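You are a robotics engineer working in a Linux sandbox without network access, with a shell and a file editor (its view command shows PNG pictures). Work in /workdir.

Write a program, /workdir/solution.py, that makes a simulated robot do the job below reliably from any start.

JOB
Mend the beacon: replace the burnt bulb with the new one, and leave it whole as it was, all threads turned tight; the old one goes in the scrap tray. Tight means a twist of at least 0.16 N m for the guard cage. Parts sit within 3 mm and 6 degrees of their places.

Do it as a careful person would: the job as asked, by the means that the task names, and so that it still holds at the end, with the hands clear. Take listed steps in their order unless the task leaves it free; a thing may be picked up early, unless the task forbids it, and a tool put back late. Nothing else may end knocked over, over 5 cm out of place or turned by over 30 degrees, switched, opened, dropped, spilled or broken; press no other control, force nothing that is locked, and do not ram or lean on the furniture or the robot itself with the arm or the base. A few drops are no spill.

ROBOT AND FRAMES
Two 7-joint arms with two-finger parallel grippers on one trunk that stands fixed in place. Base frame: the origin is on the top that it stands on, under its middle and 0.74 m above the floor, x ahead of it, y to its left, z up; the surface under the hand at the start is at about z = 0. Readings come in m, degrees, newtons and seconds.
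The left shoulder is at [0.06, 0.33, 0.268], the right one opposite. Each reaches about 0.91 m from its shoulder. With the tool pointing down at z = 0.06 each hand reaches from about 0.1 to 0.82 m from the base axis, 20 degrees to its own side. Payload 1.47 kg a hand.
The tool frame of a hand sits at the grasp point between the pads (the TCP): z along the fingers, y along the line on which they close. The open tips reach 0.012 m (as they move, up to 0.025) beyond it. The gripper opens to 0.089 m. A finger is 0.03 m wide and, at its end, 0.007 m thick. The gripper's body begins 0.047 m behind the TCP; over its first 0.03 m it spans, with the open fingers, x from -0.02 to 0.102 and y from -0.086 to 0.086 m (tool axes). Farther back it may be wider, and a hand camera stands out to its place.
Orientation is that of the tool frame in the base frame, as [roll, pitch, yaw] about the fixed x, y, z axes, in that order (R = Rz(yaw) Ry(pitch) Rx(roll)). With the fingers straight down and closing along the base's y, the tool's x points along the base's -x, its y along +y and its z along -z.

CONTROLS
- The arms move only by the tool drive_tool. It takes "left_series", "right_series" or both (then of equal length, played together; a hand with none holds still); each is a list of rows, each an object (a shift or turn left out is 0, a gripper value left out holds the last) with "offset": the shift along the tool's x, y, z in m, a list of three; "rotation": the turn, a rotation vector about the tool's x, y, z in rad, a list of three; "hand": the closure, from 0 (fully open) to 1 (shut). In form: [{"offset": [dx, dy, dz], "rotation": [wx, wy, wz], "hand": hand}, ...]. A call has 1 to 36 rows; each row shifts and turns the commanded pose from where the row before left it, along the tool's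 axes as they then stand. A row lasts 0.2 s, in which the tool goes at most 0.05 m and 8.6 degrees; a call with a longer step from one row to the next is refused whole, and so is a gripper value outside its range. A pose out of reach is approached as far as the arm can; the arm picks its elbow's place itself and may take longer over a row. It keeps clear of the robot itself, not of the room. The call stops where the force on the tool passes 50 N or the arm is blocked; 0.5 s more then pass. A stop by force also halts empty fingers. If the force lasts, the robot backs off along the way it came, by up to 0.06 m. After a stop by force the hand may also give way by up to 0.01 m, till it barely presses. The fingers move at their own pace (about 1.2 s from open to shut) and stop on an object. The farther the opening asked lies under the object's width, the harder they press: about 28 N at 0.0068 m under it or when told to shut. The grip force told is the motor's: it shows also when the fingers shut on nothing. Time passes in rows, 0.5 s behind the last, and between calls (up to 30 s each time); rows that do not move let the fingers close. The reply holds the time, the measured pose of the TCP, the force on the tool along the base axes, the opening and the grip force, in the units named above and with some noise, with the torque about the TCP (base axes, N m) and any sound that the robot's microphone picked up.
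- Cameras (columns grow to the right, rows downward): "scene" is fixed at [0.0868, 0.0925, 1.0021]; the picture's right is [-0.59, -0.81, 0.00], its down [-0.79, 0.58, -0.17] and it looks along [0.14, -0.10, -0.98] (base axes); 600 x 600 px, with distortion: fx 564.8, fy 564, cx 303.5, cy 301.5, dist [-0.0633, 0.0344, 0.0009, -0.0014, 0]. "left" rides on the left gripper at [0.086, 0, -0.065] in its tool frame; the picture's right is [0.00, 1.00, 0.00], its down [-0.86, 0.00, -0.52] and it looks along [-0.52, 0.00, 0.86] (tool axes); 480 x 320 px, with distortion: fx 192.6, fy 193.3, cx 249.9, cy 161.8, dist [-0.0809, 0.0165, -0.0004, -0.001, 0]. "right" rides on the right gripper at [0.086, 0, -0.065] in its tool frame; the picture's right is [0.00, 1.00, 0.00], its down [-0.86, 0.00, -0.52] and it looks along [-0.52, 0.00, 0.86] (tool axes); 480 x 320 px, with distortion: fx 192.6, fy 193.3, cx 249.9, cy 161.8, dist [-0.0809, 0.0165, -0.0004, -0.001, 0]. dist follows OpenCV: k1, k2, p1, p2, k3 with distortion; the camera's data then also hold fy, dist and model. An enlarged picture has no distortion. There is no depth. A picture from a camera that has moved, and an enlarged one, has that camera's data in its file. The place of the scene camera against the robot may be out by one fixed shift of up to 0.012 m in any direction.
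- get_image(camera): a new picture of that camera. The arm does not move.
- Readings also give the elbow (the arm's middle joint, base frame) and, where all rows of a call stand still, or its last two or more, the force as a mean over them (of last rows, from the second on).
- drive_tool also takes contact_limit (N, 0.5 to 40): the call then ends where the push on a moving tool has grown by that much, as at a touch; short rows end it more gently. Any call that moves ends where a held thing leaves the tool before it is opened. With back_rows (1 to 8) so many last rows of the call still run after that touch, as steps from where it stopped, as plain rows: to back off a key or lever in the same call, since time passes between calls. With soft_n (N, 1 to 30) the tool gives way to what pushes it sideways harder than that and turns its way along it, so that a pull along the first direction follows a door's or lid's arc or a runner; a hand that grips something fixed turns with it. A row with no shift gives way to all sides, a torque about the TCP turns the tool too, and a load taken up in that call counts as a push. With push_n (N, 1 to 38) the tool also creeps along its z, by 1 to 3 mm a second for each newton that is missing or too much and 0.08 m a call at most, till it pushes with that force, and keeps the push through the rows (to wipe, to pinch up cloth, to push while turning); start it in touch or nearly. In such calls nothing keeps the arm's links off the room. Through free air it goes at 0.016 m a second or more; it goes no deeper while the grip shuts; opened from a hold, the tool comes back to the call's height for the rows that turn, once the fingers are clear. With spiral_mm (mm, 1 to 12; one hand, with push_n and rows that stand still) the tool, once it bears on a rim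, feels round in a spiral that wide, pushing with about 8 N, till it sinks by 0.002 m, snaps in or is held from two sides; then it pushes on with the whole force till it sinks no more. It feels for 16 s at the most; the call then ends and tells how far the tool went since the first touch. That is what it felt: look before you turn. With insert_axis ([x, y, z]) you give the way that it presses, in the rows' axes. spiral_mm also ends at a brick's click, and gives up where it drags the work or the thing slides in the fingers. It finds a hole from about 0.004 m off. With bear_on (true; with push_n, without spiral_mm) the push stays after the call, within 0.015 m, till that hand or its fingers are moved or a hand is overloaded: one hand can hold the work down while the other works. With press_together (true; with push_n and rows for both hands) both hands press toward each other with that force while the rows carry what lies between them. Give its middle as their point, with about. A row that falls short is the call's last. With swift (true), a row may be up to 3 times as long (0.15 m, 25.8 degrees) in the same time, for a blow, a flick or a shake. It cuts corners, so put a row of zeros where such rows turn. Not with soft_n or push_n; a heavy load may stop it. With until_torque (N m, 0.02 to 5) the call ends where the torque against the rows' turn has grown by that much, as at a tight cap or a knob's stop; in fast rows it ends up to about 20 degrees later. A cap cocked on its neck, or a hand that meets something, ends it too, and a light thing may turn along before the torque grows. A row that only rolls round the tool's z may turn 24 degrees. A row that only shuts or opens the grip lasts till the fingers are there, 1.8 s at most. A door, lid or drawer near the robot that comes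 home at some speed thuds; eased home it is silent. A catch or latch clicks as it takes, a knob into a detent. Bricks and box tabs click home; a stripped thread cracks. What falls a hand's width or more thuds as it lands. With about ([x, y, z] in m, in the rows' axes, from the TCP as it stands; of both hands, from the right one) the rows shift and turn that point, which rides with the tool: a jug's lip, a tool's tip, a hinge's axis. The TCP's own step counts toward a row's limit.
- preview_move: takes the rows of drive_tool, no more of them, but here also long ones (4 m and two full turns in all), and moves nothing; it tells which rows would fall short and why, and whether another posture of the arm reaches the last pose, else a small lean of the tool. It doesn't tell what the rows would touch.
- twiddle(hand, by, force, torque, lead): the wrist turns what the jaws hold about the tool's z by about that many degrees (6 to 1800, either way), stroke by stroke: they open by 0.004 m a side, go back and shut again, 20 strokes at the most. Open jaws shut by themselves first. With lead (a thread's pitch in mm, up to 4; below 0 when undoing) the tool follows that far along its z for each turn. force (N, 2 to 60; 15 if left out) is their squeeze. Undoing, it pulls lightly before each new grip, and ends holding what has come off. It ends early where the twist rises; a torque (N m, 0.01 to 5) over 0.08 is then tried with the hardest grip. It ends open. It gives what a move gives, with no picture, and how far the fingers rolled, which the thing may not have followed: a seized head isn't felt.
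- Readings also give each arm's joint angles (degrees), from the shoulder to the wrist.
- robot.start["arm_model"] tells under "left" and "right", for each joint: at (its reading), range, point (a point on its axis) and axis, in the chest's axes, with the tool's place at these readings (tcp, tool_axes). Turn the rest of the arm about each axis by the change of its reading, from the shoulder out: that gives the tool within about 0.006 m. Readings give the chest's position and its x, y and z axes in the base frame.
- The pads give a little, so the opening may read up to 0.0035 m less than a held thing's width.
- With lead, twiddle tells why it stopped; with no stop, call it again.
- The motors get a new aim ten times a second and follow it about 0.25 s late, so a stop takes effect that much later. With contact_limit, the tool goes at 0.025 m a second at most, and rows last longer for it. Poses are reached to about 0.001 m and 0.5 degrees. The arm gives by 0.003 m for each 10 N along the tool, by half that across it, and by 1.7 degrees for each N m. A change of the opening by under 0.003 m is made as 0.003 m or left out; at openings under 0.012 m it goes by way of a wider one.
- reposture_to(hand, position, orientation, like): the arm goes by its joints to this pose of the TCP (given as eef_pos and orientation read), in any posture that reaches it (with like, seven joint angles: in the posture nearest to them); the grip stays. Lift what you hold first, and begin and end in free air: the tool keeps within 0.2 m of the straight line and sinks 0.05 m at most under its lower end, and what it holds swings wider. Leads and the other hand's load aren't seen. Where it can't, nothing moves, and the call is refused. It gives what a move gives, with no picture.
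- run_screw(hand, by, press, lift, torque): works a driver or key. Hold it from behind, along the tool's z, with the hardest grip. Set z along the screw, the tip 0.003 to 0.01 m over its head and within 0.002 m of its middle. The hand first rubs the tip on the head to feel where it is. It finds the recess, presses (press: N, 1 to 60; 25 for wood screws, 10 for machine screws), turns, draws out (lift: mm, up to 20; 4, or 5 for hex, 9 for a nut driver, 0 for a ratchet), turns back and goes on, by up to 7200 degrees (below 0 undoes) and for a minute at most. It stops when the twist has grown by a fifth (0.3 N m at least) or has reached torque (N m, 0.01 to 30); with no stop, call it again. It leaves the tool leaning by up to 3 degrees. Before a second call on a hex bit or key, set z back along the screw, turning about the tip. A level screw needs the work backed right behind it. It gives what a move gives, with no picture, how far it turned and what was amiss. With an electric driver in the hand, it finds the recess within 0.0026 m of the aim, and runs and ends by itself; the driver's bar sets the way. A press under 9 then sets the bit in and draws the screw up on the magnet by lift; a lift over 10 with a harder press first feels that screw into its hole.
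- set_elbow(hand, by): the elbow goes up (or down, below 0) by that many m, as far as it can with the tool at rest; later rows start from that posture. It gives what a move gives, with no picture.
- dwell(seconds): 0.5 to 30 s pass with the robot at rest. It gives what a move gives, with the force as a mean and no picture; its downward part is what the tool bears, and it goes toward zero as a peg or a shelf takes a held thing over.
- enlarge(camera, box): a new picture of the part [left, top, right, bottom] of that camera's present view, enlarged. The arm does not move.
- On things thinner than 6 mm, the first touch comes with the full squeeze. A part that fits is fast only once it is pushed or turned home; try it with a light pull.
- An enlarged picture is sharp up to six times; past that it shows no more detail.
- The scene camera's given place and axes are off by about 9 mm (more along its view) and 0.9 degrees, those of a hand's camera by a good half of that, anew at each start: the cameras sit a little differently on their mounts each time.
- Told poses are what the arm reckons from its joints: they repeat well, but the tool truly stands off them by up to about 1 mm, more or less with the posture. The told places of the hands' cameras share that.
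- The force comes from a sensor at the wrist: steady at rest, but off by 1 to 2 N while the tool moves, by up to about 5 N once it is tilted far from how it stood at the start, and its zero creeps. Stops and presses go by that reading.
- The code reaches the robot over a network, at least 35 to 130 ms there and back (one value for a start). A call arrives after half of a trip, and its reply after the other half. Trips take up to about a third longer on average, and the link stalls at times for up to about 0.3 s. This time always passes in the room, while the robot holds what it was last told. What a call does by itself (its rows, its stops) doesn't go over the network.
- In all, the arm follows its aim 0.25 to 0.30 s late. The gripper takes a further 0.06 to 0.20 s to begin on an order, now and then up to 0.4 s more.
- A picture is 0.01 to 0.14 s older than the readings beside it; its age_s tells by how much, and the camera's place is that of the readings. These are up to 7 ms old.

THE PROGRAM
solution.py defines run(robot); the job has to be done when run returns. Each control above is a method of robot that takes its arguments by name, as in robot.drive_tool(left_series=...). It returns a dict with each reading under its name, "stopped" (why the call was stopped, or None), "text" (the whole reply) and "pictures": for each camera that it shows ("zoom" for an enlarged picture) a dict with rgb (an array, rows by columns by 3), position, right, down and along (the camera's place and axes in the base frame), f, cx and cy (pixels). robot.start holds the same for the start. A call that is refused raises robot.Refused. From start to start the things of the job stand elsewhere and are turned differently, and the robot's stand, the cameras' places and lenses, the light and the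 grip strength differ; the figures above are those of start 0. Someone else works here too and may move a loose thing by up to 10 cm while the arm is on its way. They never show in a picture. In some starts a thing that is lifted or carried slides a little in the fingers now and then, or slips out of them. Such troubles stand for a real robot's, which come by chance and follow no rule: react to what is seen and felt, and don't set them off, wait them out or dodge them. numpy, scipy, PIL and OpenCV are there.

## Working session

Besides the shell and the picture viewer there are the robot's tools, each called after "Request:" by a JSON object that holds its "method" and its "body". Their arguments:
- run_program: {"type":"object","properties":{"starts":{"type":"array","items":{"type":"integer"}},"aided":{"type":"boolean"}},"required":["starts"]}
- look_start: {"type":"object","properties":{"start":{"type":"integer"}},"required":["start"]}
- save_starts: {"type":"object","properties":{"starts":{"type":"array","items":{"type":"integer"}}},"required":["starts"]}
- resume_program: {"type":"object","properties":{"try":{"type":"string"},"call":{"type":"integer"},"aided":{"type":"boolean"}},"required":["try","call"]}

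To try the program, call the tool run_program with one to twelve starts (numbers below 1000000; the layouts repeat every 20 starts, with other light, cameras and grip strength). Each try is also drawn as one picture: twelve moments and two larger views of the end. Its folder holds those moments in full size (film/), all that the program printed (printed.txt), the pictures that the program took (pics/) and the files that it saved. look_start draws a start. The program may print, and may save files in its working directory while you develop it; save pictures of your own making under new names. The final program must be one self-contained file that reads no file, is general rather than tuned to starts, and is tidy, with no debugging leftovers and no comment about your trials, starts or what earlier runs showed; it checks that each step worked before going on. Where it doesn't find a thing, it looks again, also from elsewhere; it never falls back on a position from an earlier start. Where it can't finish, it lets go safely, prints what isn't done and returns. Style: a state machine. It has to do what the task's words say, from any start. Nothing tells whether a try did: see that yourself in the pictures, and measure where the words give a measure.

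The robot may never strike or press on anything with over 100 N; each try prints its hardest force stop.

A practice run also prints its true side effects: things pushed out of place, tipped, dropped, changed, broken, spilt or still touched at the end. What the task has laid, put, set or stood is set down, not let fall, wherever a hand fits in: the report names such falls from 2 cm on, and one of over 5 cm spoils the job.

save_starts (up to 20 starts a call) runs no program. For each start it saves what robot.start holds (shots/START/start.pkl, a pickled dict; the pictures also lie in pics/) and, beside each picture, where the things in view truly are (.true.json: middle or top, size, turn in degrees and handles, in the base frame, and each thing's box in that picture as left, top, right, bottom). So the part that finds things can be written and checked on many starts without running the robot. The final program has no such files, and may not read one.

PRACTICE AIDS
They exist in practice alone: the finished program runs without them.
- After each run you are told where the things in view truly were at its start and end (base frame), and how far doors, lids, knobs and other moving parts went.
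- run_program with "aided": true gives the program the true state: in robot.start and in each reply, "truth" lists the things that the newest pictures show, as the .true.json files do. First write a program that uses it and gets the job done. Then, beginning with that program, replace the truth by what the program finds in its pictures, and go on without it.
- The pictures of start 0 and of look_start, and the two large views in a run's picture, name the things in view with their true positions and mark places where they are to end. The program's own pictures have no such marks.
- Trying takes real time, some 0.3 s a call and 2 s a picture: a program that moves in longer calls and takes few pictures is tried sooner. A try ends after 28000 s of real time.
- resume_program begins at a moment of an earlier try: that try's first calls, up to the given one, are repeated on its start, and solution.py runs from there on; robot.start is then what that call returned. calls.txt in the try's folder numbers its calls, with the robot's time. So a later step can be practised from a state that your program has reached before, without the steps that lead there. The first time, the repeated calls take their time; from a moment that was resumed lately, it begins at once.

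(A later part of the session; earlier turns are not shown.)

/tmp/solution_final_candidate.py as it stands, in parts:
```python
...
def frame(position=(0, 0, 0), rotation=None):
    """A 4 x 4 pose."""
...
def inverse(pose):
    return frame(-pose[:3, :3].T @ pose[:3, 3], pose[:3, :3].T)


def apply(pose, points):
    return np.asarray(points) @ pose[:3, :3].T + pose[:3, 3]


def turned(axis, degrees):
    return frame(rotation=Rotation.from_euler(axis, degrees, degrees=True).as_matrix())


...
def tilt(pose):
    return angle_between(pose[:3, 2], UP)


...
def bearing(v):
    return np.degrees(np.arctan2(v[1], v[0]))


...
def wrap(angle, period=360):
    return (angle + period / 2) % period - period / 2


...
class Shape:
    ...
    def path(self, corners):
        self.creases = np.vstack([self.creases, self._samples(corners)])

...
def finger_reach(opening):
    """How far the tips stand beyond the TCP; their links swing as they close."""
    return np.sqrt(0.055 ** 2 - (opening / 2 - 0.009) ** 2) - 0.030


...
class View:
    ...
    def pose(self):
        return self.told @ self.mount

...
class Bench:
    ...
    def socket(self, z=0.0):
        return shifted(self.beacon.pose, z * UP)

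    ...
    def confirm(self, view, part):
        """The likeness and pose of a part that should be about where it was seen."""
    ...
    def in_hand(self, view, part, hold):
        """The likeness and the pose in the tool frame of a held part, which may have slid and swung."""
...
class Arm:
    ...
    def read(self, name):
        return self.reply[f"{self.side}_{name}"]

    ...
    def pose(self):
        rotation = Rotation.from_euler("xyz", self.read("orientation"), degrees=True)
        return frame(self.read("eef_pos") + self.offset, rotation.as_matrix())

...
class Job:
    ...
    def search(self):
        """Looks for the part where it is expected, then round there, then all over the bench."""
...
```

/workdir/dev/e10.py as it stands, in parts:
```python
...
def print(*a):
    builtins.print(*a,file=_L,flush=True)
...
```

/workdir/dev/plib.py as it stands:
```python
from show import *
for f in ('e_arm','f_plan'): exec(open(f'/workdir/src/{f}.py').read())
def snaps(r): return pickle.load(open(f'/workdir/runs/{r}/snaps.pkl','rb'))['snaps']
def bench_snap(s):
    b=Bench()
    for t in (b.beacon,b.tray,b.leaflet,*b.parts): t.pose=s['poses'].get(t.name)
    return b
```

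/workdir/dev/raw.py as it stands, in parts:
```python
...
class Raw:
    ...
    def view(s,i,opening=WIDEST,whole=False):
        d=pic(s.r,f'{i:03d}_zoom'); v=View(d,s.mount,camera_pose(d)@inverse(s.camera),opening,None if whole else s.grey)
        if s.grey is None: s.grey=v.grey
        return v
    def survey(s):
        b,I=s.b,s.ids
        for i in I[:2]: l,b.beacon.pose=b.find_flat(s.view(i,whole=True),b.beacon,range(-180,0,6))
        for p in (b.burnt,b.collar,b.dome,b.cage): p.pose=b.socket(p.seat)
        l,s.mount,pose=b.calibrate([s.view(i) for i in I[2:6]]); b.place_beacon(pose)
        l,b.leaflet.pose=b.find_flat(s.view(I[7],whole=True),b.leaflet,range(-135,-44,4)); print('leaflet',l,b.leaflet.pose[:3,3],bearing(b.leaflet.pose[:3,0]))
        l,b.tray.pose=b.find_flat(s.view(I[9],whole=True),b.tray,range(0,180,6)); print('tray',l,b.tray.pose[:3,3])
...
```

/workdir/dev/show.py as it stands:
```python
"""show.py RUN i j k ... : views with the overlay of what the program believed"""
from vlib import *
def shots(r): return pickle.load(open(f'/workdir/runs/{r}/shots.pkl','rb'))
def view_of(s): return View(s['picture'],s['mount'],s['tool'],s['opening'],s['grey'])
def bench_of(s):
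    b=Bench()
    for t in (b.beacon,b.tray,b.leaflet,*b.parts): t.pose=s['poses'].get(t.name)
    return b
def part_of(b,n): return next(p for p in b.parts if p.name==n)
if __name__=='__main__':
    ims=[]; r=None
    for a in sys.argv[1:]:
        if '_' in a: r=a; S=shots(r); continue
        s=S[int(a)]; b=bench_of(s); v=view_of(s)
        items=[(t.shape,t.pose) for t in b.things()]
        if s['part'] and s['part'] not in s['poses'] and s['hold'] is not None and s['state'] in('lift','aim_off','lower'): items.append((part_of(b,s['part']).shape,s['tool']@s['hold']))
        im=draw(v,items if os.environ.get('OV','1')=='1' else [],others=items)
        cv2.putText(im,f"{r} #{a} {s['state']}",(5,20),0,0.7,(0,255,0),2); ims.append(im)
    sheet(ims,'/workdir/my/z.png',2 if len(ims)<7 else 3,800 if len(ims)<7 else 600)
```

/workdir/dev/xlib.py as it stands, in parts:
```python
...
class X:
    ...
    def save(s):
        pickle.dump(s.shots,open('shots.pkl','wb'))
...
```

View /workdir/my/z505.png

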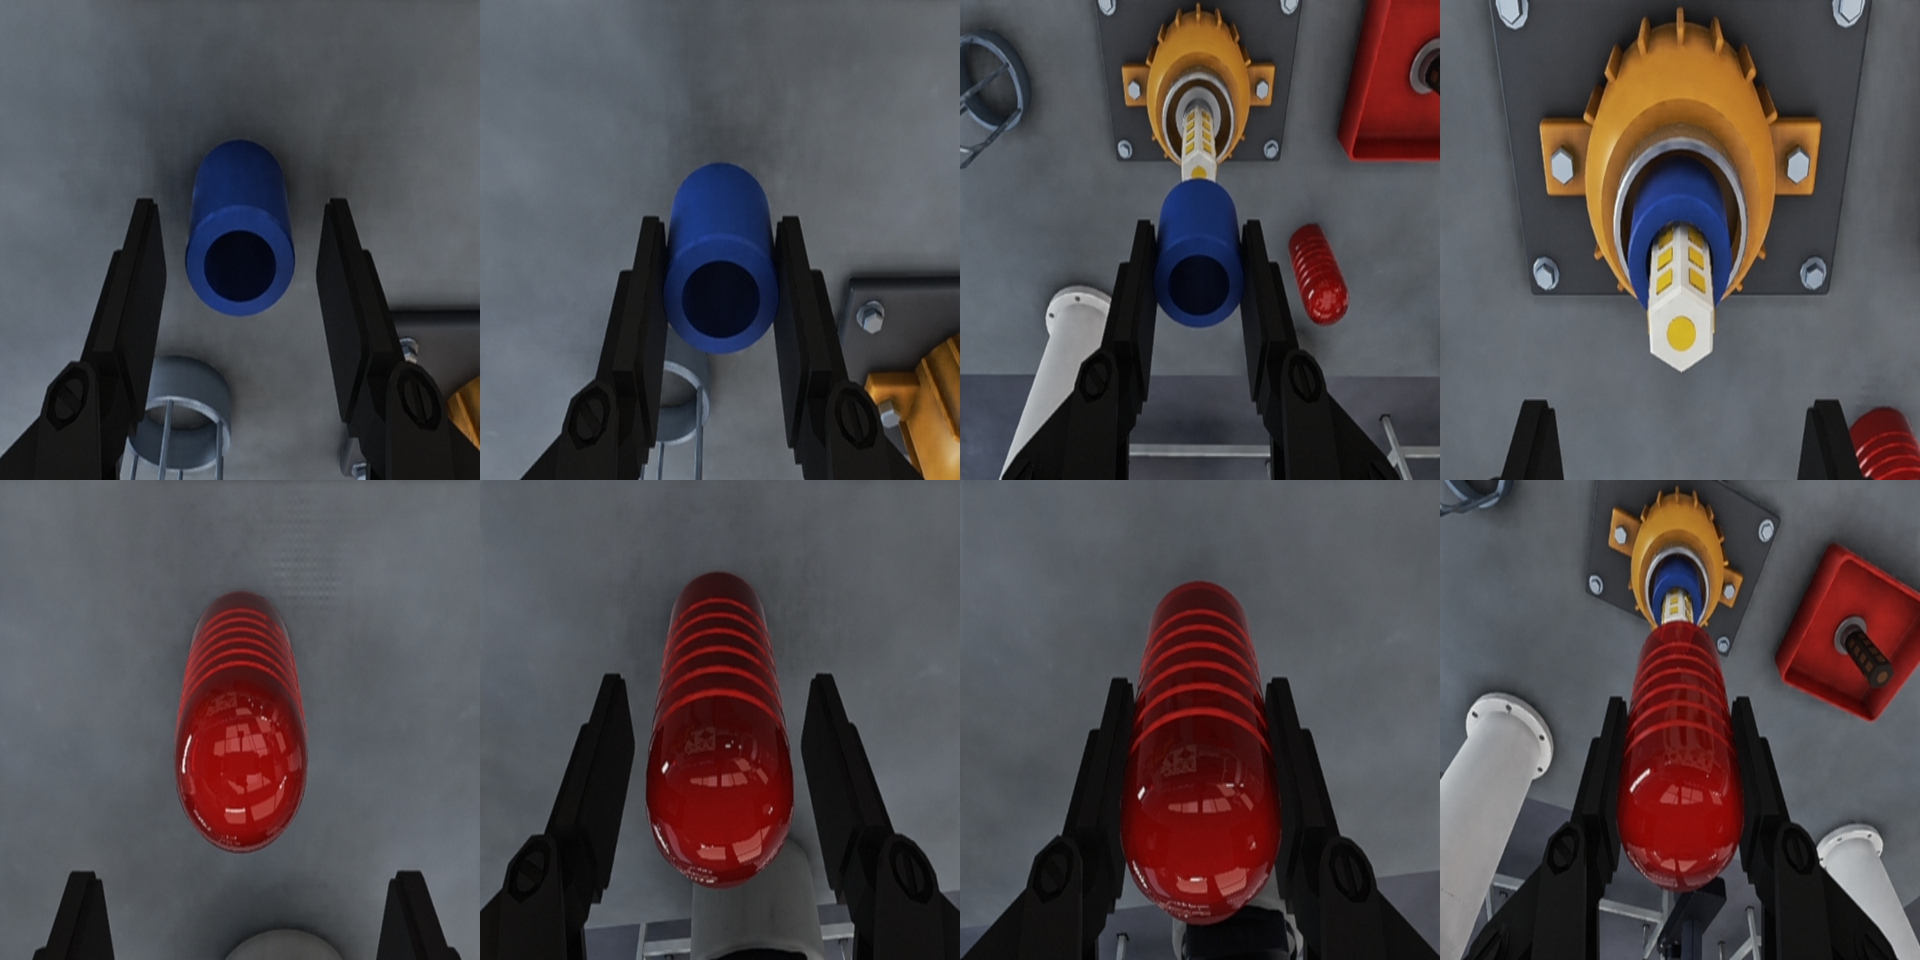

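```bash
cd /workdir && python - <<'E'
from PIL import Image
import numpy as np, glob
fs=[f for f in sorted(glob.glob('runs/060_start505/pics/*_zoom.png')) if int(f.split('/')[-1][:3])>=243]
print(fs)
ims=[Image.open(f).convert('RGB').resize((600,400)) for f in fs][:9]
W=Image.new('RGB',(1800,1200))
for i,im in enumerate(ims): W.paste(im,(600*(i%3),400*(i//3)))
W.save('my/z505.png')
E
for s in $(seq 500 511); do awk -v s=$s 'NR>1 && $1+0>0 {d=$2-p; if(d>11) printf "%s call %s %.1f s %s\n", s,$1,d,$4; p=$2}' runs/060_start$s/calls.txt; done; cat src/d_bench.py
```

```text
['runs/060_start505/pics/243_zoom.png', 'runs/060_start505/pics/247_zoom.png', 'runs/060_start505/pics/251_zoom.png', 'runs/060_start505/pics/254_zoom.png', 'runs/060_start505/pics/258_zoom.png', 'runs/060_start505/pics/268_zoom.png', 'runs/060_start505/pics/271_zoom.png', 'runs/060_start505/pics/305_zoom.png', 'runs/060_start505/pics/308_zoom.png', 'runs/060_start505/pics/309_zoom.png']
501 call 45 12.9 s drive_tool
505 call 223 17.5 s drive_tool
# ---------------------------------------------------------------- the things on the bench

PITCH, THREAD = 0.002, 0.006    # of the cage's thread: its rise per turn and in all
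SHORT_TURN = 3.5                # the thread is so many degrees short of a whole number of turns
CELL = 0.004                    # of the height map
MAP_CORNER, MAP_SIZE = np.array([-0.3, -1.0]), np.array([350, 500])


class Thing:
    def __init__(self, name, shape, colour):
        self.name, self.shape, self.colour = name, shape, colour
        self.pose = None

    def points(self, pose=None):
        return apply(self.pose if pose is None else pose, self.shape.cloud)


class Part(Thing):
    """A loose part, with its origin in the middle of its foot and z along its axis.

    width: between the jaws; floor: how near its foot the fingers may come; seat: its foot's height in the beacon;
    lying: its tilt when it lies on its side; sides: 6, or 0 for a round part.
    """

    def __init__(self, name, shape, colour, width, floor, seat, lying, sides):
        super().__init__(name, shape, colour)
        self.width, self.floor, self.seat, self.lying, self.sides = width, floor, seat, lying, sides
        self.height = shape.cloud[:, 2].max()
        self.shaded = Thing(name, shape, None)      # in the hand's shadow its colour tells nothing

    def middle(self, pose=None):
        return apply(self.pose if pose is None else pose, self.height / 2 * UP)

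    def flipped(self, pose):
        """The pose end for end."""
        return pose @ frame(self.height * UP) @ turned("y", 180)

    def attitudes(self, tilts):
        """The part's poses at these tilts in all headings, resting on z = 0 with its middle over the origin."""
        poses = []
        for angle in tilts:
            for heading in range(0, 360, 15) if angle % 180 else [0]:
                for spin in range(0, 60, 30 if angle % 180 else 15) if self.sides else [0]:
                    pose = turned("z", heading) @ turned("y", angle) @ turned("z", spin)
                    poses.append(shifted(pose, -np.r_[self.middle(pose)[:2], self.points(pose)[:, 2].min()]))
        return poses


class HeightMap:
    """How high things stand over the table, widened by a margin."""

    def __init__(self, points, margin):
        heights = np.zeros(MAP_SIZE, np.float32)
        np.maximum.at(heights, self._cells(points), points[:, 2])
        size = 2 * round(margin / CELL) + 1
        self.heights = cv2.dilate(heights, cv2.getStructuringElement(cv2.MORPH_ELLIPSE, (size, size)))

    @staticmethod
    def _cells(points):
        return tuple(np.clip((points[:, :2] - MAP_CORNER) / CELL, 0, MAP_SIZE - 1).astype(int).T)

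    def clearance(self, points):
        return np.min(points[:, 2] - self.heights[self._cells(points)])


class Bench:
    """What is known of the things. The pose of a part is None while it is held."""

    def __init__(self):
        self.beacon = Thing("beacon", beacon_shape(), "orange")
        self.tray = Thing("scrap tray", tray_shape(), "red")
        self.leaflet = Thing("leaflet", leaflet_shape(), "paper")
        self.cage = Part("guard cage", cage_shape(), "steel", 0.032, 0.081, 0.058, 96, 6)
        self.dome = Part("dome", dome_shape(), "red", 0.051, 0.030, 0.058, 90, 0)
        self.collar = Part("holding collar", collar_shape(), "blue", 0.041, 0.012, 0.0625, 90, 0)
        self.burnt = Part("burnt bulb", bulb_shape(), "dark", 0.0217, 0.022, 0.058, 97, 6)
        self.bulb = Part("new bulb", bulb_shape(), "light", 0.0217, 0.022, 0.058, 97, 6)
        self.parts = [self.burnt, self.bulb, self.collar, self.dome, self.cage]
        self.cramped = []       # places round which room has had to be made

    def things(self, but=None):
        return [t for t in (self.beacon, self.tray, self.leaflet, *self.parts) if t.pose is not None and t is not but]

    def others(self, thing, point, sheets=True):
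        """(shape, pose) of what may hide a thing that is at this point."""
        return [(t.shape, t.pose) for t in self.things(but=thing)
                if (sheets and t.shape.sheets) or (t.shape.solids and apart(t.pose[:3, 3], point) < 0.16)]

    def heights(self, margin, but=None):
        return HeightMap(np.vstack([np.zeros((1, 3))] + [t.points() for t in self.things(but)]), margin)

    def high_points(self):
        """Points of things that are high enough to meet the wrist."""
        points = np.vstack([thing.points() for thing in self.things()])
        return points[points[:, 2] > 0.2]

    def socket(self, z=0.0):
        return shifted(self.beacon.pose, z * UP)

    def place_beacon(self, pose):
        """Corrects the beacon's pose, and with it those of the parts on it."""
        for part in self.stack():
            part.pose = pose @ inverse(self.beacon.pose) @ part.pose
        self.beacon.pose = pose

    def on_beacon(self, part):
        return part.pose is not None and apart(part.middle(), self.socket()[:3, 3]) < 0.045 and part.middle()[2] > 0.06

    def stack(self):
        """The parts on the beacon, innermost first."""
        return [part for part in self.parts if self.on_beacon(part)]

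    def top(self):
        return max(thing.points()[:, 2].max() for thing in [self.beacon] + self.stack())

    def on_thread(self):
        """Whether the cage rests on its thread or is screwed on."""
        cage = self.cage
        return (self.on_beacon(cage) and apart(cage.pose[:3, 3], self.socket()[:3, 3]) < 0.004
                and cage.pose[2, 3] < cage.seat + THREAD + 0.003)

    def seated(self, part):
        return (part.pose is not None and tilt(part.pose) < 4
                and np.linalg.norm(part.pose[:3, 3] - self.socket(part.seat)[:3, 3]) < 0.0028)

    def in_tray(self, part):
        if part.pose is None:
            return False
        points = apply(inverse(self.tray.pose), part.points())
        return (np.abs(points[:, :2]) < (0.076, 0.061)).all() and points[:, 2].min() < 0.012

    def at_tray(self, part):
        """Whether the part is in the tray or on its rim."""
        return apart(part.middle(), self.tray.pose[:3, 3]) < 0.08

    def neighbours(self, part):
        """The loose parts near one; what is in the tray is only in the way of what is there too."""
        return [other for other in self.parts if other is not part and apart(other.middle(), part.middle()) < 0.155
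                and not self.on_beacon(other) and (self.at_tray(part) or not self.at_tray(other))]

    def note(self, part, pose):
        """Records where a part was seen, without the slight errors of height and tilt that pictures leave."""
        if tilt(pose) < 5:
            pose = plumb(pose if pose[2, 3] > 0.003 else at_height(pose, 0))
        part.pose = pose
        if part is self.cage and self.on_thread():
            part.pose = frame(self.socket(pose[2, 3])[:3, 3], plumb(pose)[:3, :3])

    def find_flat(self, view, thing, yaws):
        """The likeness and pose of a thing that stays flat on the table."""
        nearest = self.beacon.pose[0, 3] + 0.08 if thing is self.leaflet else 0.05
        places = grid(between(nearest, 0.85, 0.007), span(0.65, 0.007), [0])
        v, u, _ = view.locate(places)
        patch = cv2.morphologyEx(view.colours[thing.colour].astype(np.uint8), cv2.MORPH_OPEN, np.ones((3, 3)))
        places = places[cv2.dilate(patch, np.ones((25, 25)))[v, u] > 0]
        if not len(places):
            return 0.0, None
        if thing is not self.beacon:
            view = view.silhouettes(thing.colour)
        centre = places.mean(axis=0)
        rough = scan([view], thing, [shifted(turned("z", yaw), centre) for yaw in yaws], places - centre, 0.012)
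        high = 10 if thing is self.beacon else HELD     # the beacon is found before the camera's place is measured
        likeness, pose = best([refine([view], thing, pose, (10, 10, high, HELD, HELD, 4), reaches=2 * COARSE)
                               for _, pose in best(rough, 4)])[0]
        return likeness, at_height(pose, 0)

    def candidates(self, view, part, centre, radius, tilts):
        """Places round the centre, on the table or on the beacon, where the view seems to show the part."""
        rough, poses = [], part.attitudes(tilts)
        shifts = grid(span(0.03, 0.003), span(0.03, 0.003), [0])
        tall = HeightMap(np.vstack([t.points() for t in (self.beacon, self.leaflet) if t.pose is not None]), 0)
        for tile in centre * (1, 1, 0) + grid(span(radius, 0.06), span(radius, 0.06), [0]):
            if view.locate(tile)[2]:
                others = self.others(part, tile, sheets=False)
                found = scan([view], part, [shifted(p, tile) for p in poses], shifts, 0.004, others)
                rough += best([f for f in found if tall.clearance(part.middle(f[1])[None]) > -0.01])
        socket = self.socket(part.seat)[:3, 3]
        if 0 in tilts and apart(socket, centre) < radius:
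            shifts = grid(span(0.015, 0.003), span(0.015, 0.003), between(0, 0.06, 0.004))
            for poses in (part.attitudes([0]), part.attitudes([20, part.lying])):
                rough += best(scan([view], part, [shifted(p, socket) for p in poses], shifts, 0.004,
                                   self.others(part, socket)))
        return best([self.settle([view], part, pose) for score, pose in best(rough, 6) if score > LIKELY], 3)

    def settle(self, views, part, pose, reaches=COARSE):
        """Refines a part's pose; one view tells little of its height and tilt."""
        high, lean = (0.7, 1.5) if len(views) == 1 else (5, 8)
        others = self.others(part, pose[:3, 3])
        return refine(views, part, pose, (5, 5, high, lean, lean, 10), others, frame(part.middle(pose)), reaches)

    def pinpoint(self, views, part, pose):
        """The likeness and pose, at any tilt, of a part that is near this pose in views from different sides."""
        def judged(start):
            fit = self.settle(views, part, start)[1]
            return np.mean([refine([view], part, fit, (1, 1, 1, 0.3, 0.3, 1), others)[0] for view in views]), fit

        def tried(poses, rise):
            shifts = grid(span(0.02, 0.004), span(0.02, 0.004), span(rise, 0.004))
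            return [judged(found) for _, found in best(scan(views, part, poses, shifts, 0.0045, others), 6)]

        def merit(result):      # the two ends of a round part look much alike, but its colour stops at its outline
            return result[0] - (0 if part.sides else np.mean([view.spill(part, result[1]) for view in views]))

        middle, others = part.middle(pose), self.others(part, pose[:3, 3])
        results = [judged(pose)]
        for tilts, rise in (((0, 180), 0.045), ((12, 25, 42, 60, 78, part.lying, 105, 122, 138, 155), 0.018)):
            if max(map(merit, results)) < PLAIN:
                results += tried([shifted(p, middle - part.middle(p)) for p in part.attitudes(tilts)], rise)
        if not part.sides:
            results += tried([part.flipped(max(results, key=merit)[1])], 0.018)
        return max(results, key=merit)

    def confirm(self, view, part):
        """The likeness and pose of a part that should be about where it was seen."""
        others = self.others(part, part.pose[:3, 3])
        spins = [turned("z", spin) for spin in ([0, 12, 24, 36, 48] if part.sides else [0])]
        shifts, expected = grid(span(0.024, 0.002), span(0.024, 0.002), [0]), []
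        if self.on_beacon(part):
            shifts = grid(span(0.004, 0.002), span(0.004, 0.002), span(0.014, 0.002))
            homes = [self.socket(part.seat) @ spin for spin in spins]
            home = best(scan([view], part, homes, np.zeros((1, 3)), 0.002, others))[0][1]
            expected = [refine([view], part, home, (0.5, 0.5, 0.3, 0.3, 0.3, 5), others)]
        rough = scan([view], part, [part.pose @ spin for spin in spins], shifts, 0.003, others)
        starts = [part.pose] + [pose for _, pose in best(rough, 3)]
        likeness, pose = prefer(expected, [self.settle([view], part, pose, COARSE[2:]) for pose in starts])
        if not part.sides and not self.on_beacon(part):
            return prefer([(likeness, pose)], [self.settle([view], part, part.flipped(pose))])
        return likeness, pose

    def between_jaws(self, view, part):
        """The likeness and pose of a part that the open hand stands round."""
        return refine([view], part.shaded, part.pose, (3, 3, 0.7, 1.5, 1.5, 5), self.others(part, part.pose[:3, 3]),
                      frame(part.middle()), COARSE[2:])

    def in_hand(self, view, part, hold):
        """The likeness and the pose in the tool frame of a held part, which may have slid and swung."""
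        pinch, pose = view.tool @ frame((0, 0, 0.012)), view.tool @ hold
        others, shaded = self.others(part, pinch[:3, 3]), part.shaded
        spins = [turned("z", spin) for spin in ([0, 15, 30, 45] if part.sides else [0])]
        slides = between(-0.012, 0.036, 0.001)

        def fits(swings, across, count):
            poses = [pinch @ turned("y", swing) @ inverse(pinch) @ pose @ spin for swing in swings for spin in spins]
            shifts = grid(across, [0], slides) @ view.tool[:3, :3].T
            return [found for _, found in best(scan([view], shaded, poses, shifts, 0.002, others), count)]

        def swung(start):
            return refine([view], shaded, start, (2, 0.3, 3, 0.7, 3, 3), others, pinch, COARSE[2:])

        straight = [refine([view], shaded, start, (0.4, 0.3, 2, 0.2, 0.2, 3), others, pinch)
                    for start in [pose] + fits([0], [0], 2)]
        askew = [swung(best(straight)[0][1])]
        if best(straight + askew)[0][0] < PLAIN:
            askew += [swung(start) for start in fits(span(36, 6), span(0.014, 0.002), 4)]
        likeness, pose = prefer(straight, askew)
        return likeness, inverse(view.tool) @ pose

    def sight_beacon(self, view, load):
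        """Corrects the beacon's place by a view past the load, a (shape, pose) pair."""
        others = [load] + [(part.shape, part.pose) for part in self.stack()]
        likeness, pose = refine([view], self.beacon, self.beacon.pose, (1, 1, HELD, HELD, HELD, HELD), others)
        if likeness > SURE:
            self.place_beacon(plumb(at_height(pose, 0)))

    def calibrate(self, views):
        """Fits the camera's mount and the beacon's pose to views from all sides; gives the likeness and both."""
        beacon, stack = self.beacon, [(part.shape, part.pose) for part in self.stack()]
        shifts, seen = grid(span(0.03, 0.003), span(0.03, 0.003), span(0.015, 0.005)), []
        for view in views:
            rough = scan([view], beacon, [beacon.pose], shifts, 0.004, stack)[0][1]
            seen += list(refine([view], beacon, rough, (5, 5, 5, 0.5, 0.5, 2), stack, reaches=COARSE)[1][:3, 3])
        slopes = np.vstack([np.c_[-view.pose[:3, :3], np.eye(3, 2)] for view in views])
        first = np.linalg.lstsq(slopes, seen, rcond=None)[0]        # the camera's shift and the beacon's place
        start, camera = frame((*first[3:], 0), beacon.pose[:3, :3]), views[0].mount @ frame(first[:3])

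        def placed(z):
            return lambda x: (start @ twist([x[6], x[7], z, 0, 0, x[8]]), camera @ twist(x[:6]))

        spread = [0.004, 0.004, 0.008, 0.01, 0.01, 0.01, 0.004, 0.004, 0.02]
        sights = [(view, beacon.shape, stack, placed(0)) for view in views]
        if self.seated(self.cage):
            sights += [(view, self.cage.shape, stack[:-1], placed(self.cage.seat)) for view in views]
        x = adjust(sights, spread, np.r_[0.01, 0.008, 0.006, COARSE, FINE[-2:]])
        pose, mount = placed(0)(x)
        return min(view.likeness(beacon, pose, stack) for view in views), mount, pose
```

View /workdir/my/z505.png

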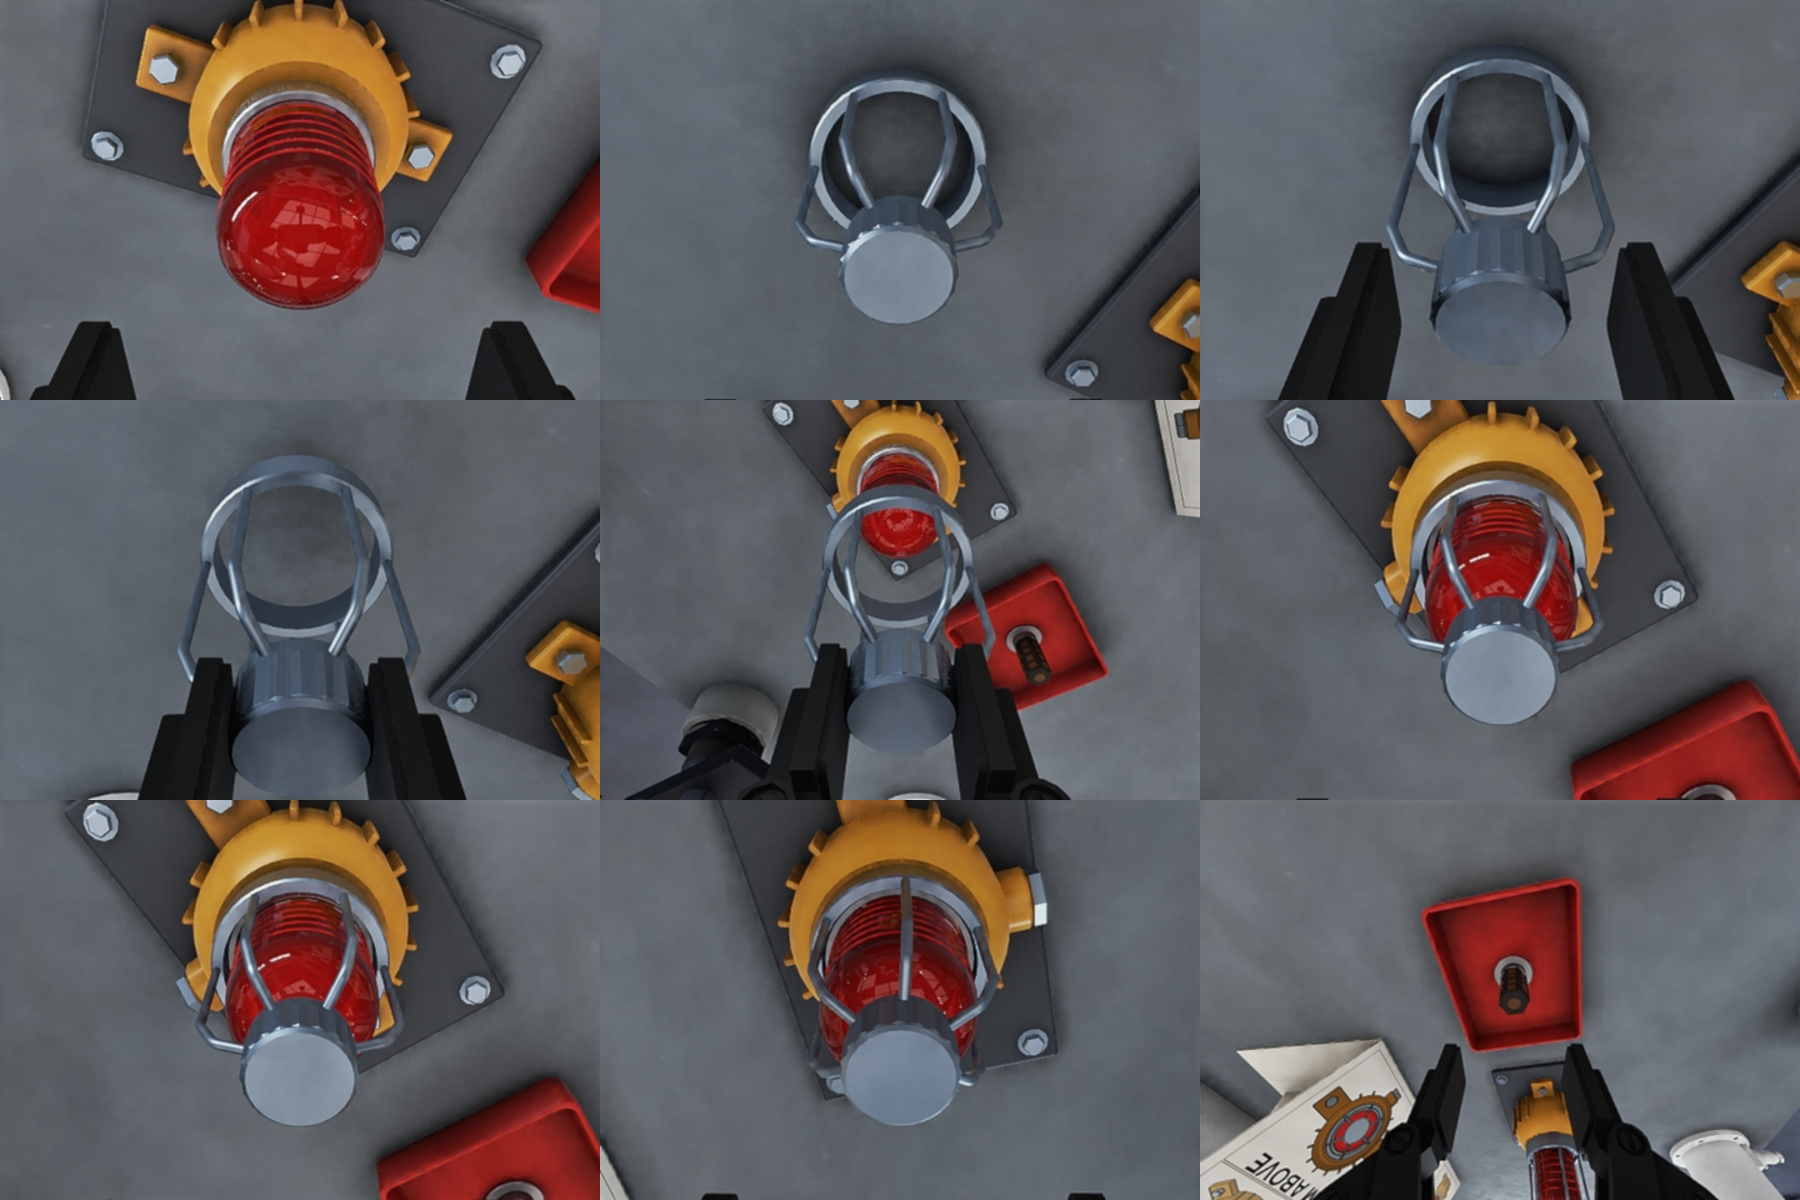

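```bash
cd /workdir && cat > /tmp/q505.py <<'E'
import sys; sys.path.insert(0,'/workdir/dev')
from raw import *
for run in sys.argv[1:]:
    R=Raw(run); R.survey(); b=R.b
    I=R.ids[-9:]
    print(run,I,'beacon',b.beacon.pose[:3,3].round(4),round(bearing(b.beacon.pose[:3,0]),1))
    for p in (b.bulb,b.collar,b.dome): p.pose=b.socket(p.seat)
    b.burnt.pose=None; c=b.cage; c.pose=None
    v=R.view(I[2],0.032)
    hold=inverse(v.tool)@frame(apply(v.tool,(0,0,0.012+0.093-0.012+finger_reach(0.032)-0.012)))@turned('z',bearing(v.tool[:3,0])+90)
    for i in I[2:4]:
        v=R.view(i,0.032); l,hold=b.in_hand(v,c,hold); w=v.tool@hold
        print(i,'hold',round(l,2),(hold[:3,3]*1000).round(1),'tilt',round(tilt(hold),1),'yaw',round(wrap(bearing(w[:3,0])+90,60),1),'tool',(v.tool[:3,3]*1000).round(1))
    for i,z in zip(I[4:7],(0.064,0.064,0.058)):
        v=R.view(i,0.054); c.pose=b.socket(z); l,p=b.confirm(v,c)
        print(i,'cage',round(l,2),((p[:3,3]-b.socket()[:3,3])*1000).round(1),'tilt',round(tilt(p),1),'yaw',round(wrap(bearing(p[:3,0])+90,60),1),'tool',(v.tool[:3,3]*1000).round(1))
E
python /tmp/q505.py 060_start505 060_start504 060_start506 060_start511 2>&1 | grep -v "leaflet\|^tray"; for s in 504 505 506; do echo $s; tail -58 runs/060_start$s/calls.txt | awk '{printf "%s:%.1f%s ", $1, $2-p, substr($4,1,2); p=$2}'; echo; done
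```

```text
060_start505 [247, 251, 254, 258, 268, 271, 305, 308, 309] beacon [0.34 0.15 0.  ] -90.0
254 hold 0.76 [  0.5  -1.2 105.8] tilt 179.5 yaw 28.2 tool [340.4 358.7 135.7]
258 hold 0.67 [  0.6  -1.4 105.7] tilt 179.4 yaw -3.6 tool [341.2 149.9 267.2]
268 cage 0.74 [-0.4 -0.4 63.4] tilt 0.1 yaw -2.8 tool [336.8 148.4 242.3]
271 cage 0.73 [-0.5 -0.7 63.6] tilt 0.1 yaw -2.7 tool [340.9 148.9 244.4]
305 cage 0.66 [-0.1  0.1 57.9] tilt 0.1 yaw -17.0 tool [339.1 150.1 236.6]
060_start504 [250, 254, 257, 261, 269, 273, 315, 318, 319] beacon [0.34 0.15 0.  ] -89.9
257 hold 0.77 [  0.6  -0.6 105.8] tilt 179.9 yaw 29.3 tool [339.1 359.2 135.5]
261 hold 0.71 [  0.7  -0.7 105.7] tilt 179.9 yaw -3.8 tool [340.4 150.4 268.6]
269 cage 0.73 [-0.2 -0.2 63.9] tilt 0.1 yaw -3.9 tool [340.4 148.8 245. ]
273 cage 0.75 [-0.2 -0.3 64. ] tilt 0.1 yaw -3.9 tool [340.4 148.7 244.9]
315 cage 0.68 [ 0.3  0.2 58.1] tilt 0.1 yaw -2.4 tool [340.2 150.7 237.5]
060_start506 [246, 250, 253, 257, 263, 267, 304, 307, 308] beacon [ 0.29 -0.   -0.  ] -89.9
253 hold 0.73 [  1.8  -0.8 106.5] tilt 179.5 yaw -11.6 tool [379.1 219.1 135.6]
257 hold 0.74 [  2.1  -1.  106.2] tilt 179.5 yaw -3.2 tool [288.3  -1.2 267.8]
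263 cage 0.71 [-0.2  0.1 64.1] tilt 0.1 yaw -3.6 tool [288.3  -1.5 245.7]
267 cage 0.7 [-0.6  0.  63.2] tilt 0.2 yaw -3.6 tool [288.1  -2.6 244.7]
304 cage 0.7 [ 0.2  0.4 58. ] tilt 0.1 yaw 1.7 tool [289.2   0.2 237.7]
060_start511 [261, 265, 268, 272, 279, 282, 321, 325, 326] beacon [0.34 0.05 0.  ] -89.8
268 hold 0.76 [  0.4  -1.4 106.6] tilt 179.5 yaw 23.2 tool [339.5 258.7 136.3]
272 hold 0.75 [  0.5  -1.6 106.4] tilt 179.4 yaw -2.9 tool [340.2  49.3 270. ]
279 cage 0.7 [-0.6  0.2 63.8] tilt 0.0 yaw -2.8 tool [338.2  49.5 245.3]
282 cage 0.71 [-0.8  0.1 63. ] tilt 0.2 yaw -2.8 tool [338.9  48.3 245.3]
321 cage 0.72 [-0.1  0.3 58. ] tilt 0.0 yaw 3.8 tool [339.1  50.1 237.7]
504
223:408.8en 224:3.0dr 225:7.3dr 226:1.1dw 227:1.0dw 228:4.4dr 229:1.2dr 230:2.3dr 231:0.1en 232:3.2pr 233:1.6dr 234:0.1en 235:2.8pr 236:1.2dr 237:3.8dr 238:0.9dr 239:2.6dr 240:4.4dr 241:2.6dr 242:2.7dr 243:1.1dw 244:1.0dw 245:1.6dr 246:4.3dr 247:1.6dr 248:3.1dr 249:1.0dw 250:1.4dr 251:4.3dr 252:1.8dr 253:3.0dr 254:1.0dw 255:1.4dr 256:4.4dr 257:1.5dr 258:3.0dr 259:1.0dw 260:1.1dw 261:1.4dr 262:3.9dr 263:0.7dr 264:0.8dr 265:1.0dw 266:0.8dr 267:0.8dr 268:0.7dr 269:0.8dr 270:0.7dr 271:1.2dr 272:2.4dr 273:0.0en 274:3.5pr 275:3.5dr 276:0.0en 277:1.3en 278:1.0pr 279:7.0dr 280:1.0dw 
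505
212:400.2dr 213:0.1en 214:2.6dr 215:2.0dr 216:0.0en 217:1.1pr 218:5.1dr 219:0.0en 220:3.6dr 221:7.2dr 222:3.5dr 223:17.5dr 224:1.1dw 225:2.0dr 226:2.4dr 227:1.1dw 228:0.0en 229:3.7pr 230:1.6dr 231:0.1en 232:3.8pr 233:1.2dr 234:3.8dr 235:1.4dr 236:1.4dr 237:4.5dr 238:1.6dr 239:2.8dr 240:1.1dw 241:1.4dr 242:4.4dr 243:1.6dr 244:2.8dr 245:1.4dr 246:4.4dr 247:1.6dr 248:3.1dr 249:1.1dw 250:1.1dw 251:1.4dr 252:4.4dr 253:1.6dr 254:3.0dr 255:1.4dr 256:4.0dr 257:0.8dr 258:1.1dw 259:0.8dr 260:1.2dr 261:2.4dr 262:0.0en 263:4.4pr 264:3.4dr 265:0.1en 266:1.5en 267:0.9pr 268:7.1dr 269:1.0dw 
506
214:408.6dr 215:2.0dr 216:0.1en 217:1.1pr 218:5.2dr 219:0.0en 220:3.7dr 221:7.2dr 222:3.9dr 223:1.1dr 224:2.4dr 225:0.0en 226:3.2pr 227:1.6dr 228:0.1en 229:2.4pr 230:1.2dr 231:3.6dr 232:1.1dr 233:1.4dr 234:4.4dr 235:1.6dr 236:3.0dr 237:1.3dr 238:4.4dr 239:1.2dr 240:2.9dr 241:1.1dw 242:1.3dr 243:4.6dr 244:1.6dr 245:3.1dr 246:1.0dw 247:1.4dr 248:4.4dr 249:1.6dr 250:3.0dr 251:1.0dw 252:1.1dw 253:1.5dr 254:3.7dr 255:0.8dr 256:0.8dr 257:0.8dr 258:0.7dr 259:0.8dr 260:0.8dr 261:1.2dr 262:2.3dr 263:0.1en 264:3.1pr 265:3.2dr 266:0.0en 267:1.8en 268:1.0pr 269:7.9dr 270:1.0dw 271:1.8dr 
```

```bash
cd /workdir && cat dev/harness.py dev/plib.py dev/resume.sh dev/build.sh dev/ed.py; ls runs | cut -d_ -f1 | sort | uniq -c | tail -20; ls runs/*/snaps.pkl | wc -l
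```

```text
# ======================= dev harness (not part of the final program)
import pickle, time, traceback
_LOG = open('log.txt', 'w'); _SHOTS = []; _S = {'truth': {}, 'n': 0, 't': 0}
_NAMES = {'guard cage': 'guard cage', 'dome': 'beacon dome', 'holding collar': 'holding collar', 'burnt bulb': 'burnt bulb', 'new bulb': 'bulb', 'scrap tray': 'scrap tray', 'leaflet': 'leaflet'}
def _log(*a): print(f"[{_S['n']:3d} {_S['t']:6.1f}]", *a, file=_LOG, flush=True)
def _v(x): return '(' + ' '.join(f'{1000*a:.1f}' for a in x) + ')'
def _p(thing, pose):
    if pose is None: return 'None'
    m = thing.middle(pose) if isinstance(thing, Part) else pose[:3, 3]
    s = f'{_v(m)} tilt {tilt(pose):.1f} yaw {bearing(pose[:3,0]):.0f}'
    t = _S['truth'].get(_NAMES.get(thing.name))
    if t: s += f" ERR {_v((m - t['centre'])[:3 if isinstance(thing, Part) else 2])} true tilt {t.get('tilt')} yaw {t.get('yaw')}"
    return s
class _Robot:
    def __init__(s, r): s._r = r; s.start = r.start; s.Refused = r.Refused
    def __getattr__(s, name):
        def call(**kw):
            r = getattr(s._r, name)(**kw); _S['n'] += 1; _S['t'] = r.get('t', _S['t'])
            if r.get('pictures') and name == 'enlarge':
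                _S['truth'] = {t['name']: t for t in r.get('truth', []) if 'centre' in t}
            if name == 'preview_move':
                if 'every row is in reach' not in r['text']: _log('   preview:', r['text'][:160].replace('\n', ' '))
            elif name == 'dwell': _log('   dwell', _v(r['left_eef_pos']), _v(r['right_eef_pos']))
            elif name != 'enlarge':
                h = 'left' if 'left_series' in kw or kw.get('hand') == 'left' else 'right'
                extra = [l[:110] for l in r['text'].split('\n') if not l.startswith(('left_', 'right_', 'chest', 't:', 'truth', 'left joints', 'right joints')) and l and l[:30] not in str(r['stopped'])]
                opts = {k: v for k, v in kw.items() if 'series' not in k}
                if r['stopped'] or extra or opts or _VERBOSE or _S.get('state') in ('unscrew', 'tighten'):
                    _log(f"   {h[0]} {len(kw.get(h+'_series', []))} {opts} p={_v(r[h+'_eef_pos'])} F={r[h+'_wrist_force']} Tz={r[h+'_wrist_torque'][2]} w={r[h+'_gripper_width']} j7={r[h+'_joint angles'][6]} e={r[h+'_elbow'][2]:.2f} {str(r['stopped'] or '')[:50]} {extra or ''}")
            return r
        return call
_VERBOSE = False

def _wrap(cls, name, show):
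    f = getattr(cls, name)
    def g(self, *a, **k):
        t0 = time.process_time(); r = f(self, *a, **k)
        _log(f'  {name} #{len(_SHOTS)-1} {time.process_time()-t0:.1f}s', show(self, r, *a, **k)); return r
    setattr(cls, name, g)
_wrap(Bench, 'find_flat', lambda s, r, v, t, y: f'{t.name} {r[0]:.2f} {_p(t, r[1])}')
_wrap(Bench, 'confirm', lambda s, r, v, p: f'{p.name} {r[0]:.2f} {_p(p, r[1])}')
_wrap(Bench, 'between_jaws', lambda s, r, v, p: f'{p.name} {r[0]:.2f} {_p(p, r[1])}')
_wrap(Bench, 'pinpoint', lambda s, r, v, p, q: f'{p.name} {r[0]:.2f} {_p(p, r[1])}')
_wrap(Bench, 'in_hand', lambda s, r, v, p, h: f'{p.name} {r[0]:.2f} hold {_v(r[1][:3,3])} swing {180-tilt(r[1]):.1f} | {_p(p, v.tool @ r[1])}')
_wrap(Bench, 'candidates', lambda s, r, v, p, *a: f'{p.name} {a[2]} ' + ' | '.join(f'{q:.2f} {_p(p, P)}' for q, P in r))
_wrap(Bench, 'calibrate', lambda s, r, v: f'{len(v)} views {r[0]:.2f} mount {_v(r[1][:3,3])} {np.degrees(Rotation.from_matrix(r[1][:3,:3]).as_rotvec()).round(2)} beacon {_p(s.beacon, r[2])}')
_wrap(Bench, 'sight_beacon', lambda s, r, *a: _p(s.beacon, s.beacon.pose))
_view_init = View.__init__
def _keep(self, picture, mount, tool, opening, grey=None):
    _view_init(self, picture, mount, tool, opening, grey)
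    job = _S.get('job')
    _SHOTS.append(dict(picture=dict(picture), mount=mount, tool=tool, opening=opening, grey=self.grey, truth=_S['truth'], state=_S.get('state'),
                       poses={t.name: t.pose.copy() for t in job.bench.things()}, part=job.part and job.part.name, hold=None if job.hold is None else job.hold.copy()))
View.__init__ = _keep
def _trace(name):
    f = getattr(Job, name)
    def g(self, *a):
        _S['state'] = name
        if not a: _snap(self, name)
        _log(name.upper(), self.part.name if self.part else '', self.goal.name if self.goal else '', self.arm.side, 'elbow', _v(self.arm.read('elbow')), *a); return f(self, *a)
    setattr(Job, name, g)
for _n, _f in list(vars(Job).items()):
    if callable(_f) and _n not in ('__init__', 'run', 'next_move', 'see_hold', 'regrip', 'doubt', 'verify', 'guesses', 'locate_flat', 'decide', 'tray_stayed'): _trace(_n)
_SNAPS = []
def _snap(job, state):
    arms = {p.arm.side: dict(arm={k: copy.deepcopy(v) for k, v in vars(p.arm).items() if k not in ('robot', 'reply', 'lens')}, load=p.load, blocked=list(p.blocked)) for p in (job.pilot, job.idle)}
    b = job.bench
    _SNAPS.append(dict(n=_S['n'], state=state, arms=arms, side=job.arm.side, poses={t.name: t.pose.copy() for t in b.things()}, part=job.part and job.part.name, goal=job.goal and job.goal.name,
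                       doubted={p.name: copy.copy(v) for p, v in job.doubted.items()}, plain={k: copy.deepcopy(v) for k, v in vars(job).items() if k not in ('bench', 'pilot', 'idle', 'part', 'goal', 'doubted')}))
def _restore(robot, snap):
    start = dict(robot.start); start['pictures'] = {k: dict(v, rgb=np.zeros((320, 480, 3), np.uint8)) for k, v in snap['lenses'].items()}
    r = _Robot(robot); r.start = start; job = Job(r); b = job.bench
    if snap['side'] != job.arm.side: job.pilot, job.idle = job.idle, job.pilot
    for p in (job.pilot, job.idle):
        d = snap['arms'][p.arm.side]; vars(p.arm).update(d['arm']); p.load, p.blocked = d['load'], d['blocked']
    things = {t.name: t for t in (b.beacon, b.tray, b.leaflet, *b.parts)}
    for n, pose in snap['poses'].items(): things[n].pose = pose
    vars(job).update(snap['plain']); job.part = things.get(snap['part']); job.goal = snap['goal'] and Goal[snap['goal']]
    job.doubted = {things[n]: v for n, v in snap['doubted'].items()}; _S['n'] = snap['n']
    return job
_RESUME = None
def _first(job, state): return state
def run(robot):
    job = _S['job'] = _restore(robot, _RESUME) if _RESUME else Job(_Robot(robot))
    try:
        if _RESUME:
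            def once():
                del job.survey
                return _first(job, getattr(job, _RESUME['state']))
            job.survey = once
        job.run()
    except Exception: _log(traceback.format_exc()); raise
    finally:
        _log('END moves', job.moves, 'upsets', job.upsets, 'handovers', job.handovers, 'twist', job.twist, 'trouble', job.trouble, 'cpu', round(time.process_time()))
        pickle.dump(_SHOTS, open('shots.pkl', 'wb'))
        pickle.dump(dict(snaps=_SNAPS, lenses={p.arm.side: {k: v for k, v in p.arm.lens.items() if k != 'rgb'} for p in (job.pilot, job.idle)}), open('snaps.pkl', 'wb'))
from show import *
for f in ('e_arm','f_plan'): exec(open(f'/workdir/src/{f}.py').read())
def snaps(r): return pickle.load(open(f'/workdir/runs/{r}/snaps.pkl','rb'))['snaps']
def bench_snap(s):
    b=Bench()
    for t in (b.beacon,b.tray,b.leaflet,*b.parts): t.pose=s['poses'].get(t.name)
    return b
#!/bin/bash
# resume.sh RUN CALL STATE [extra.py]: builds solution.py so that it goes on from that snapshot
cd /workdir; python3 - "$@" <<'PY'
import sys,pickle,base64
d=pickle.load(open(f'runs/{sys.argv[1]}/snaps.pkl','rb'))
s=next(s for s in d['snaps'] if s['n']==int(sys.argv[2]) and s['state']==sys.argv[3]); s['lenses']=d['lenses']
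t=f"\nimport base64\n_RESUME = pickle.loads(base64.b64decode({base64.b64encode(pickle.dumps(s))!r}))\n"
if len(sys.argv)>4: t+=open(sys.argv[4]).read()
open('dev/_resume.py','w').write(t)
PY
dev/build.sh harness.py _resume.py
#!/bin/bash
# build.sh [extra dev files]: joins src/*.py into solution.py
cd /workdir; python3 - "$@" <<'PY'
import glob,sys
s='\n\n\n'.join(open(f).read().strip('\n') for f in sorted(glob.glob('src/*.py')))+'\n'
for f in sys.argv[1:]: s+=open('dev/'+f).read()
open('solution.py','w').write(s); compile(s,'solution.py','exec'); print(len(s.split('\n')),'lines')
PY
def sub(p,a,b):
    p='/workdir/src/'+p+('' if p.endswith('.py') else '.py') if '/' not in p else p
    s=open(p).read(); assert s.count(a)==1,(p,s.count(a),a); open(p,'w').write(s.replace(a,b))
def between(p,a,b,new):
    """replace from the start of a up to the start of b"""
    p='/workdir/src/'+p+('' if p.endswith('.py') else '.py') if '/' not in p else p
    s=open(p).read(); i=s.index(a); j=s.index(b,i+1); open(p,'w').write(s[:i]+new+s[j:])
      1 041
      1 042
     12 043
     12 044
      2 045
     12 046
      1 047
     12 048
      1 049
      1 050
     12 051
      1 052
      1 053
     12 054
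     12 055
      1 056
      1 057
      1 058
      1 059
     12 060
121
```

```bash
cd /workdir && cat > /tmp/spin.py <<'E'
import glob,re,numpy as np
out={'new bulb':[], 'guard cage':[]}
for f in sorted(glob.glob('runs/0[45]*/log.txt')):
    L=open(f).read().split('\n'); state=None
    for l in L:
        m=re.search(r'\] ([A-Z_]+) (new bulb|guard cage|dome|holding collar|burnt bulb) ([A-Z]+)',l)
        if m: state=m.groups()
        m=re.search(r'confirm #\d+ \S+ (new bulb|guard cage) (\S+) \((\S+) (\S+) (\S+)\) tilt (\S+) yaw (\S+)(?: ERR.*true tilt \S+ yaw (\S+))?',l)
        if m and state and state[0]=='CHECK' and ((m[1]=='new bulb' and state[2]=='SOCKET') or (m[1]=='guard cage' and state[2]=='TIGHTEN')):
            w=lambda a:(a+30)%60-30
            t=m[8]
            out[m[1]].append((f.split('/')[1],float(m[2]),float(m[5]),w(float(m[7])+90), None if t in (None,'None') else w(float(t)+90)))
for k,v in out.items():
    e=np.array([(a[3],a[4]) for a in v if a[4] is not None])
    print(k,len(v),'meas-true',np.abs((e[:,0]-e[:,1]+30)%60-30).max(),np.std(e[:,0]-e[:,1]).round(2),'true range',np.percentile(e[:,1],[0,5,50,95,100]))
    print([a for a in v if abs(a[3])>5][:40])
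E
python /tmp/spin.py
```

```text
new bulb 50 meas-true 1.0 0.6 true range [-2.   -1.55  0.    1.    2.  ]
[]
guard cage 52 meas-true 1.0 0.45 true range [-11.    -3.45   3.5    6.     8.  ]
[('043_start119', 0.74, 106.1, 8.0, 8.0), ('043_start124', 0.63, 104.8, -11.0, -11.0), ('043_start126', 0.68, 105.8, 6.0, 6.0), ('045_start206', 0.64, 105.8, 6.0, 7.0), ('046_start135', 0.62, 106.0, 6.0, 6.0), ('046_start139', 0.66, 106.0, -9.0, -8.0), ('048_start146', 0.65, 105.8, 6.0, 6.0), ('048_start149', 0.61, 106.1, 6.0, 6.0)]
```

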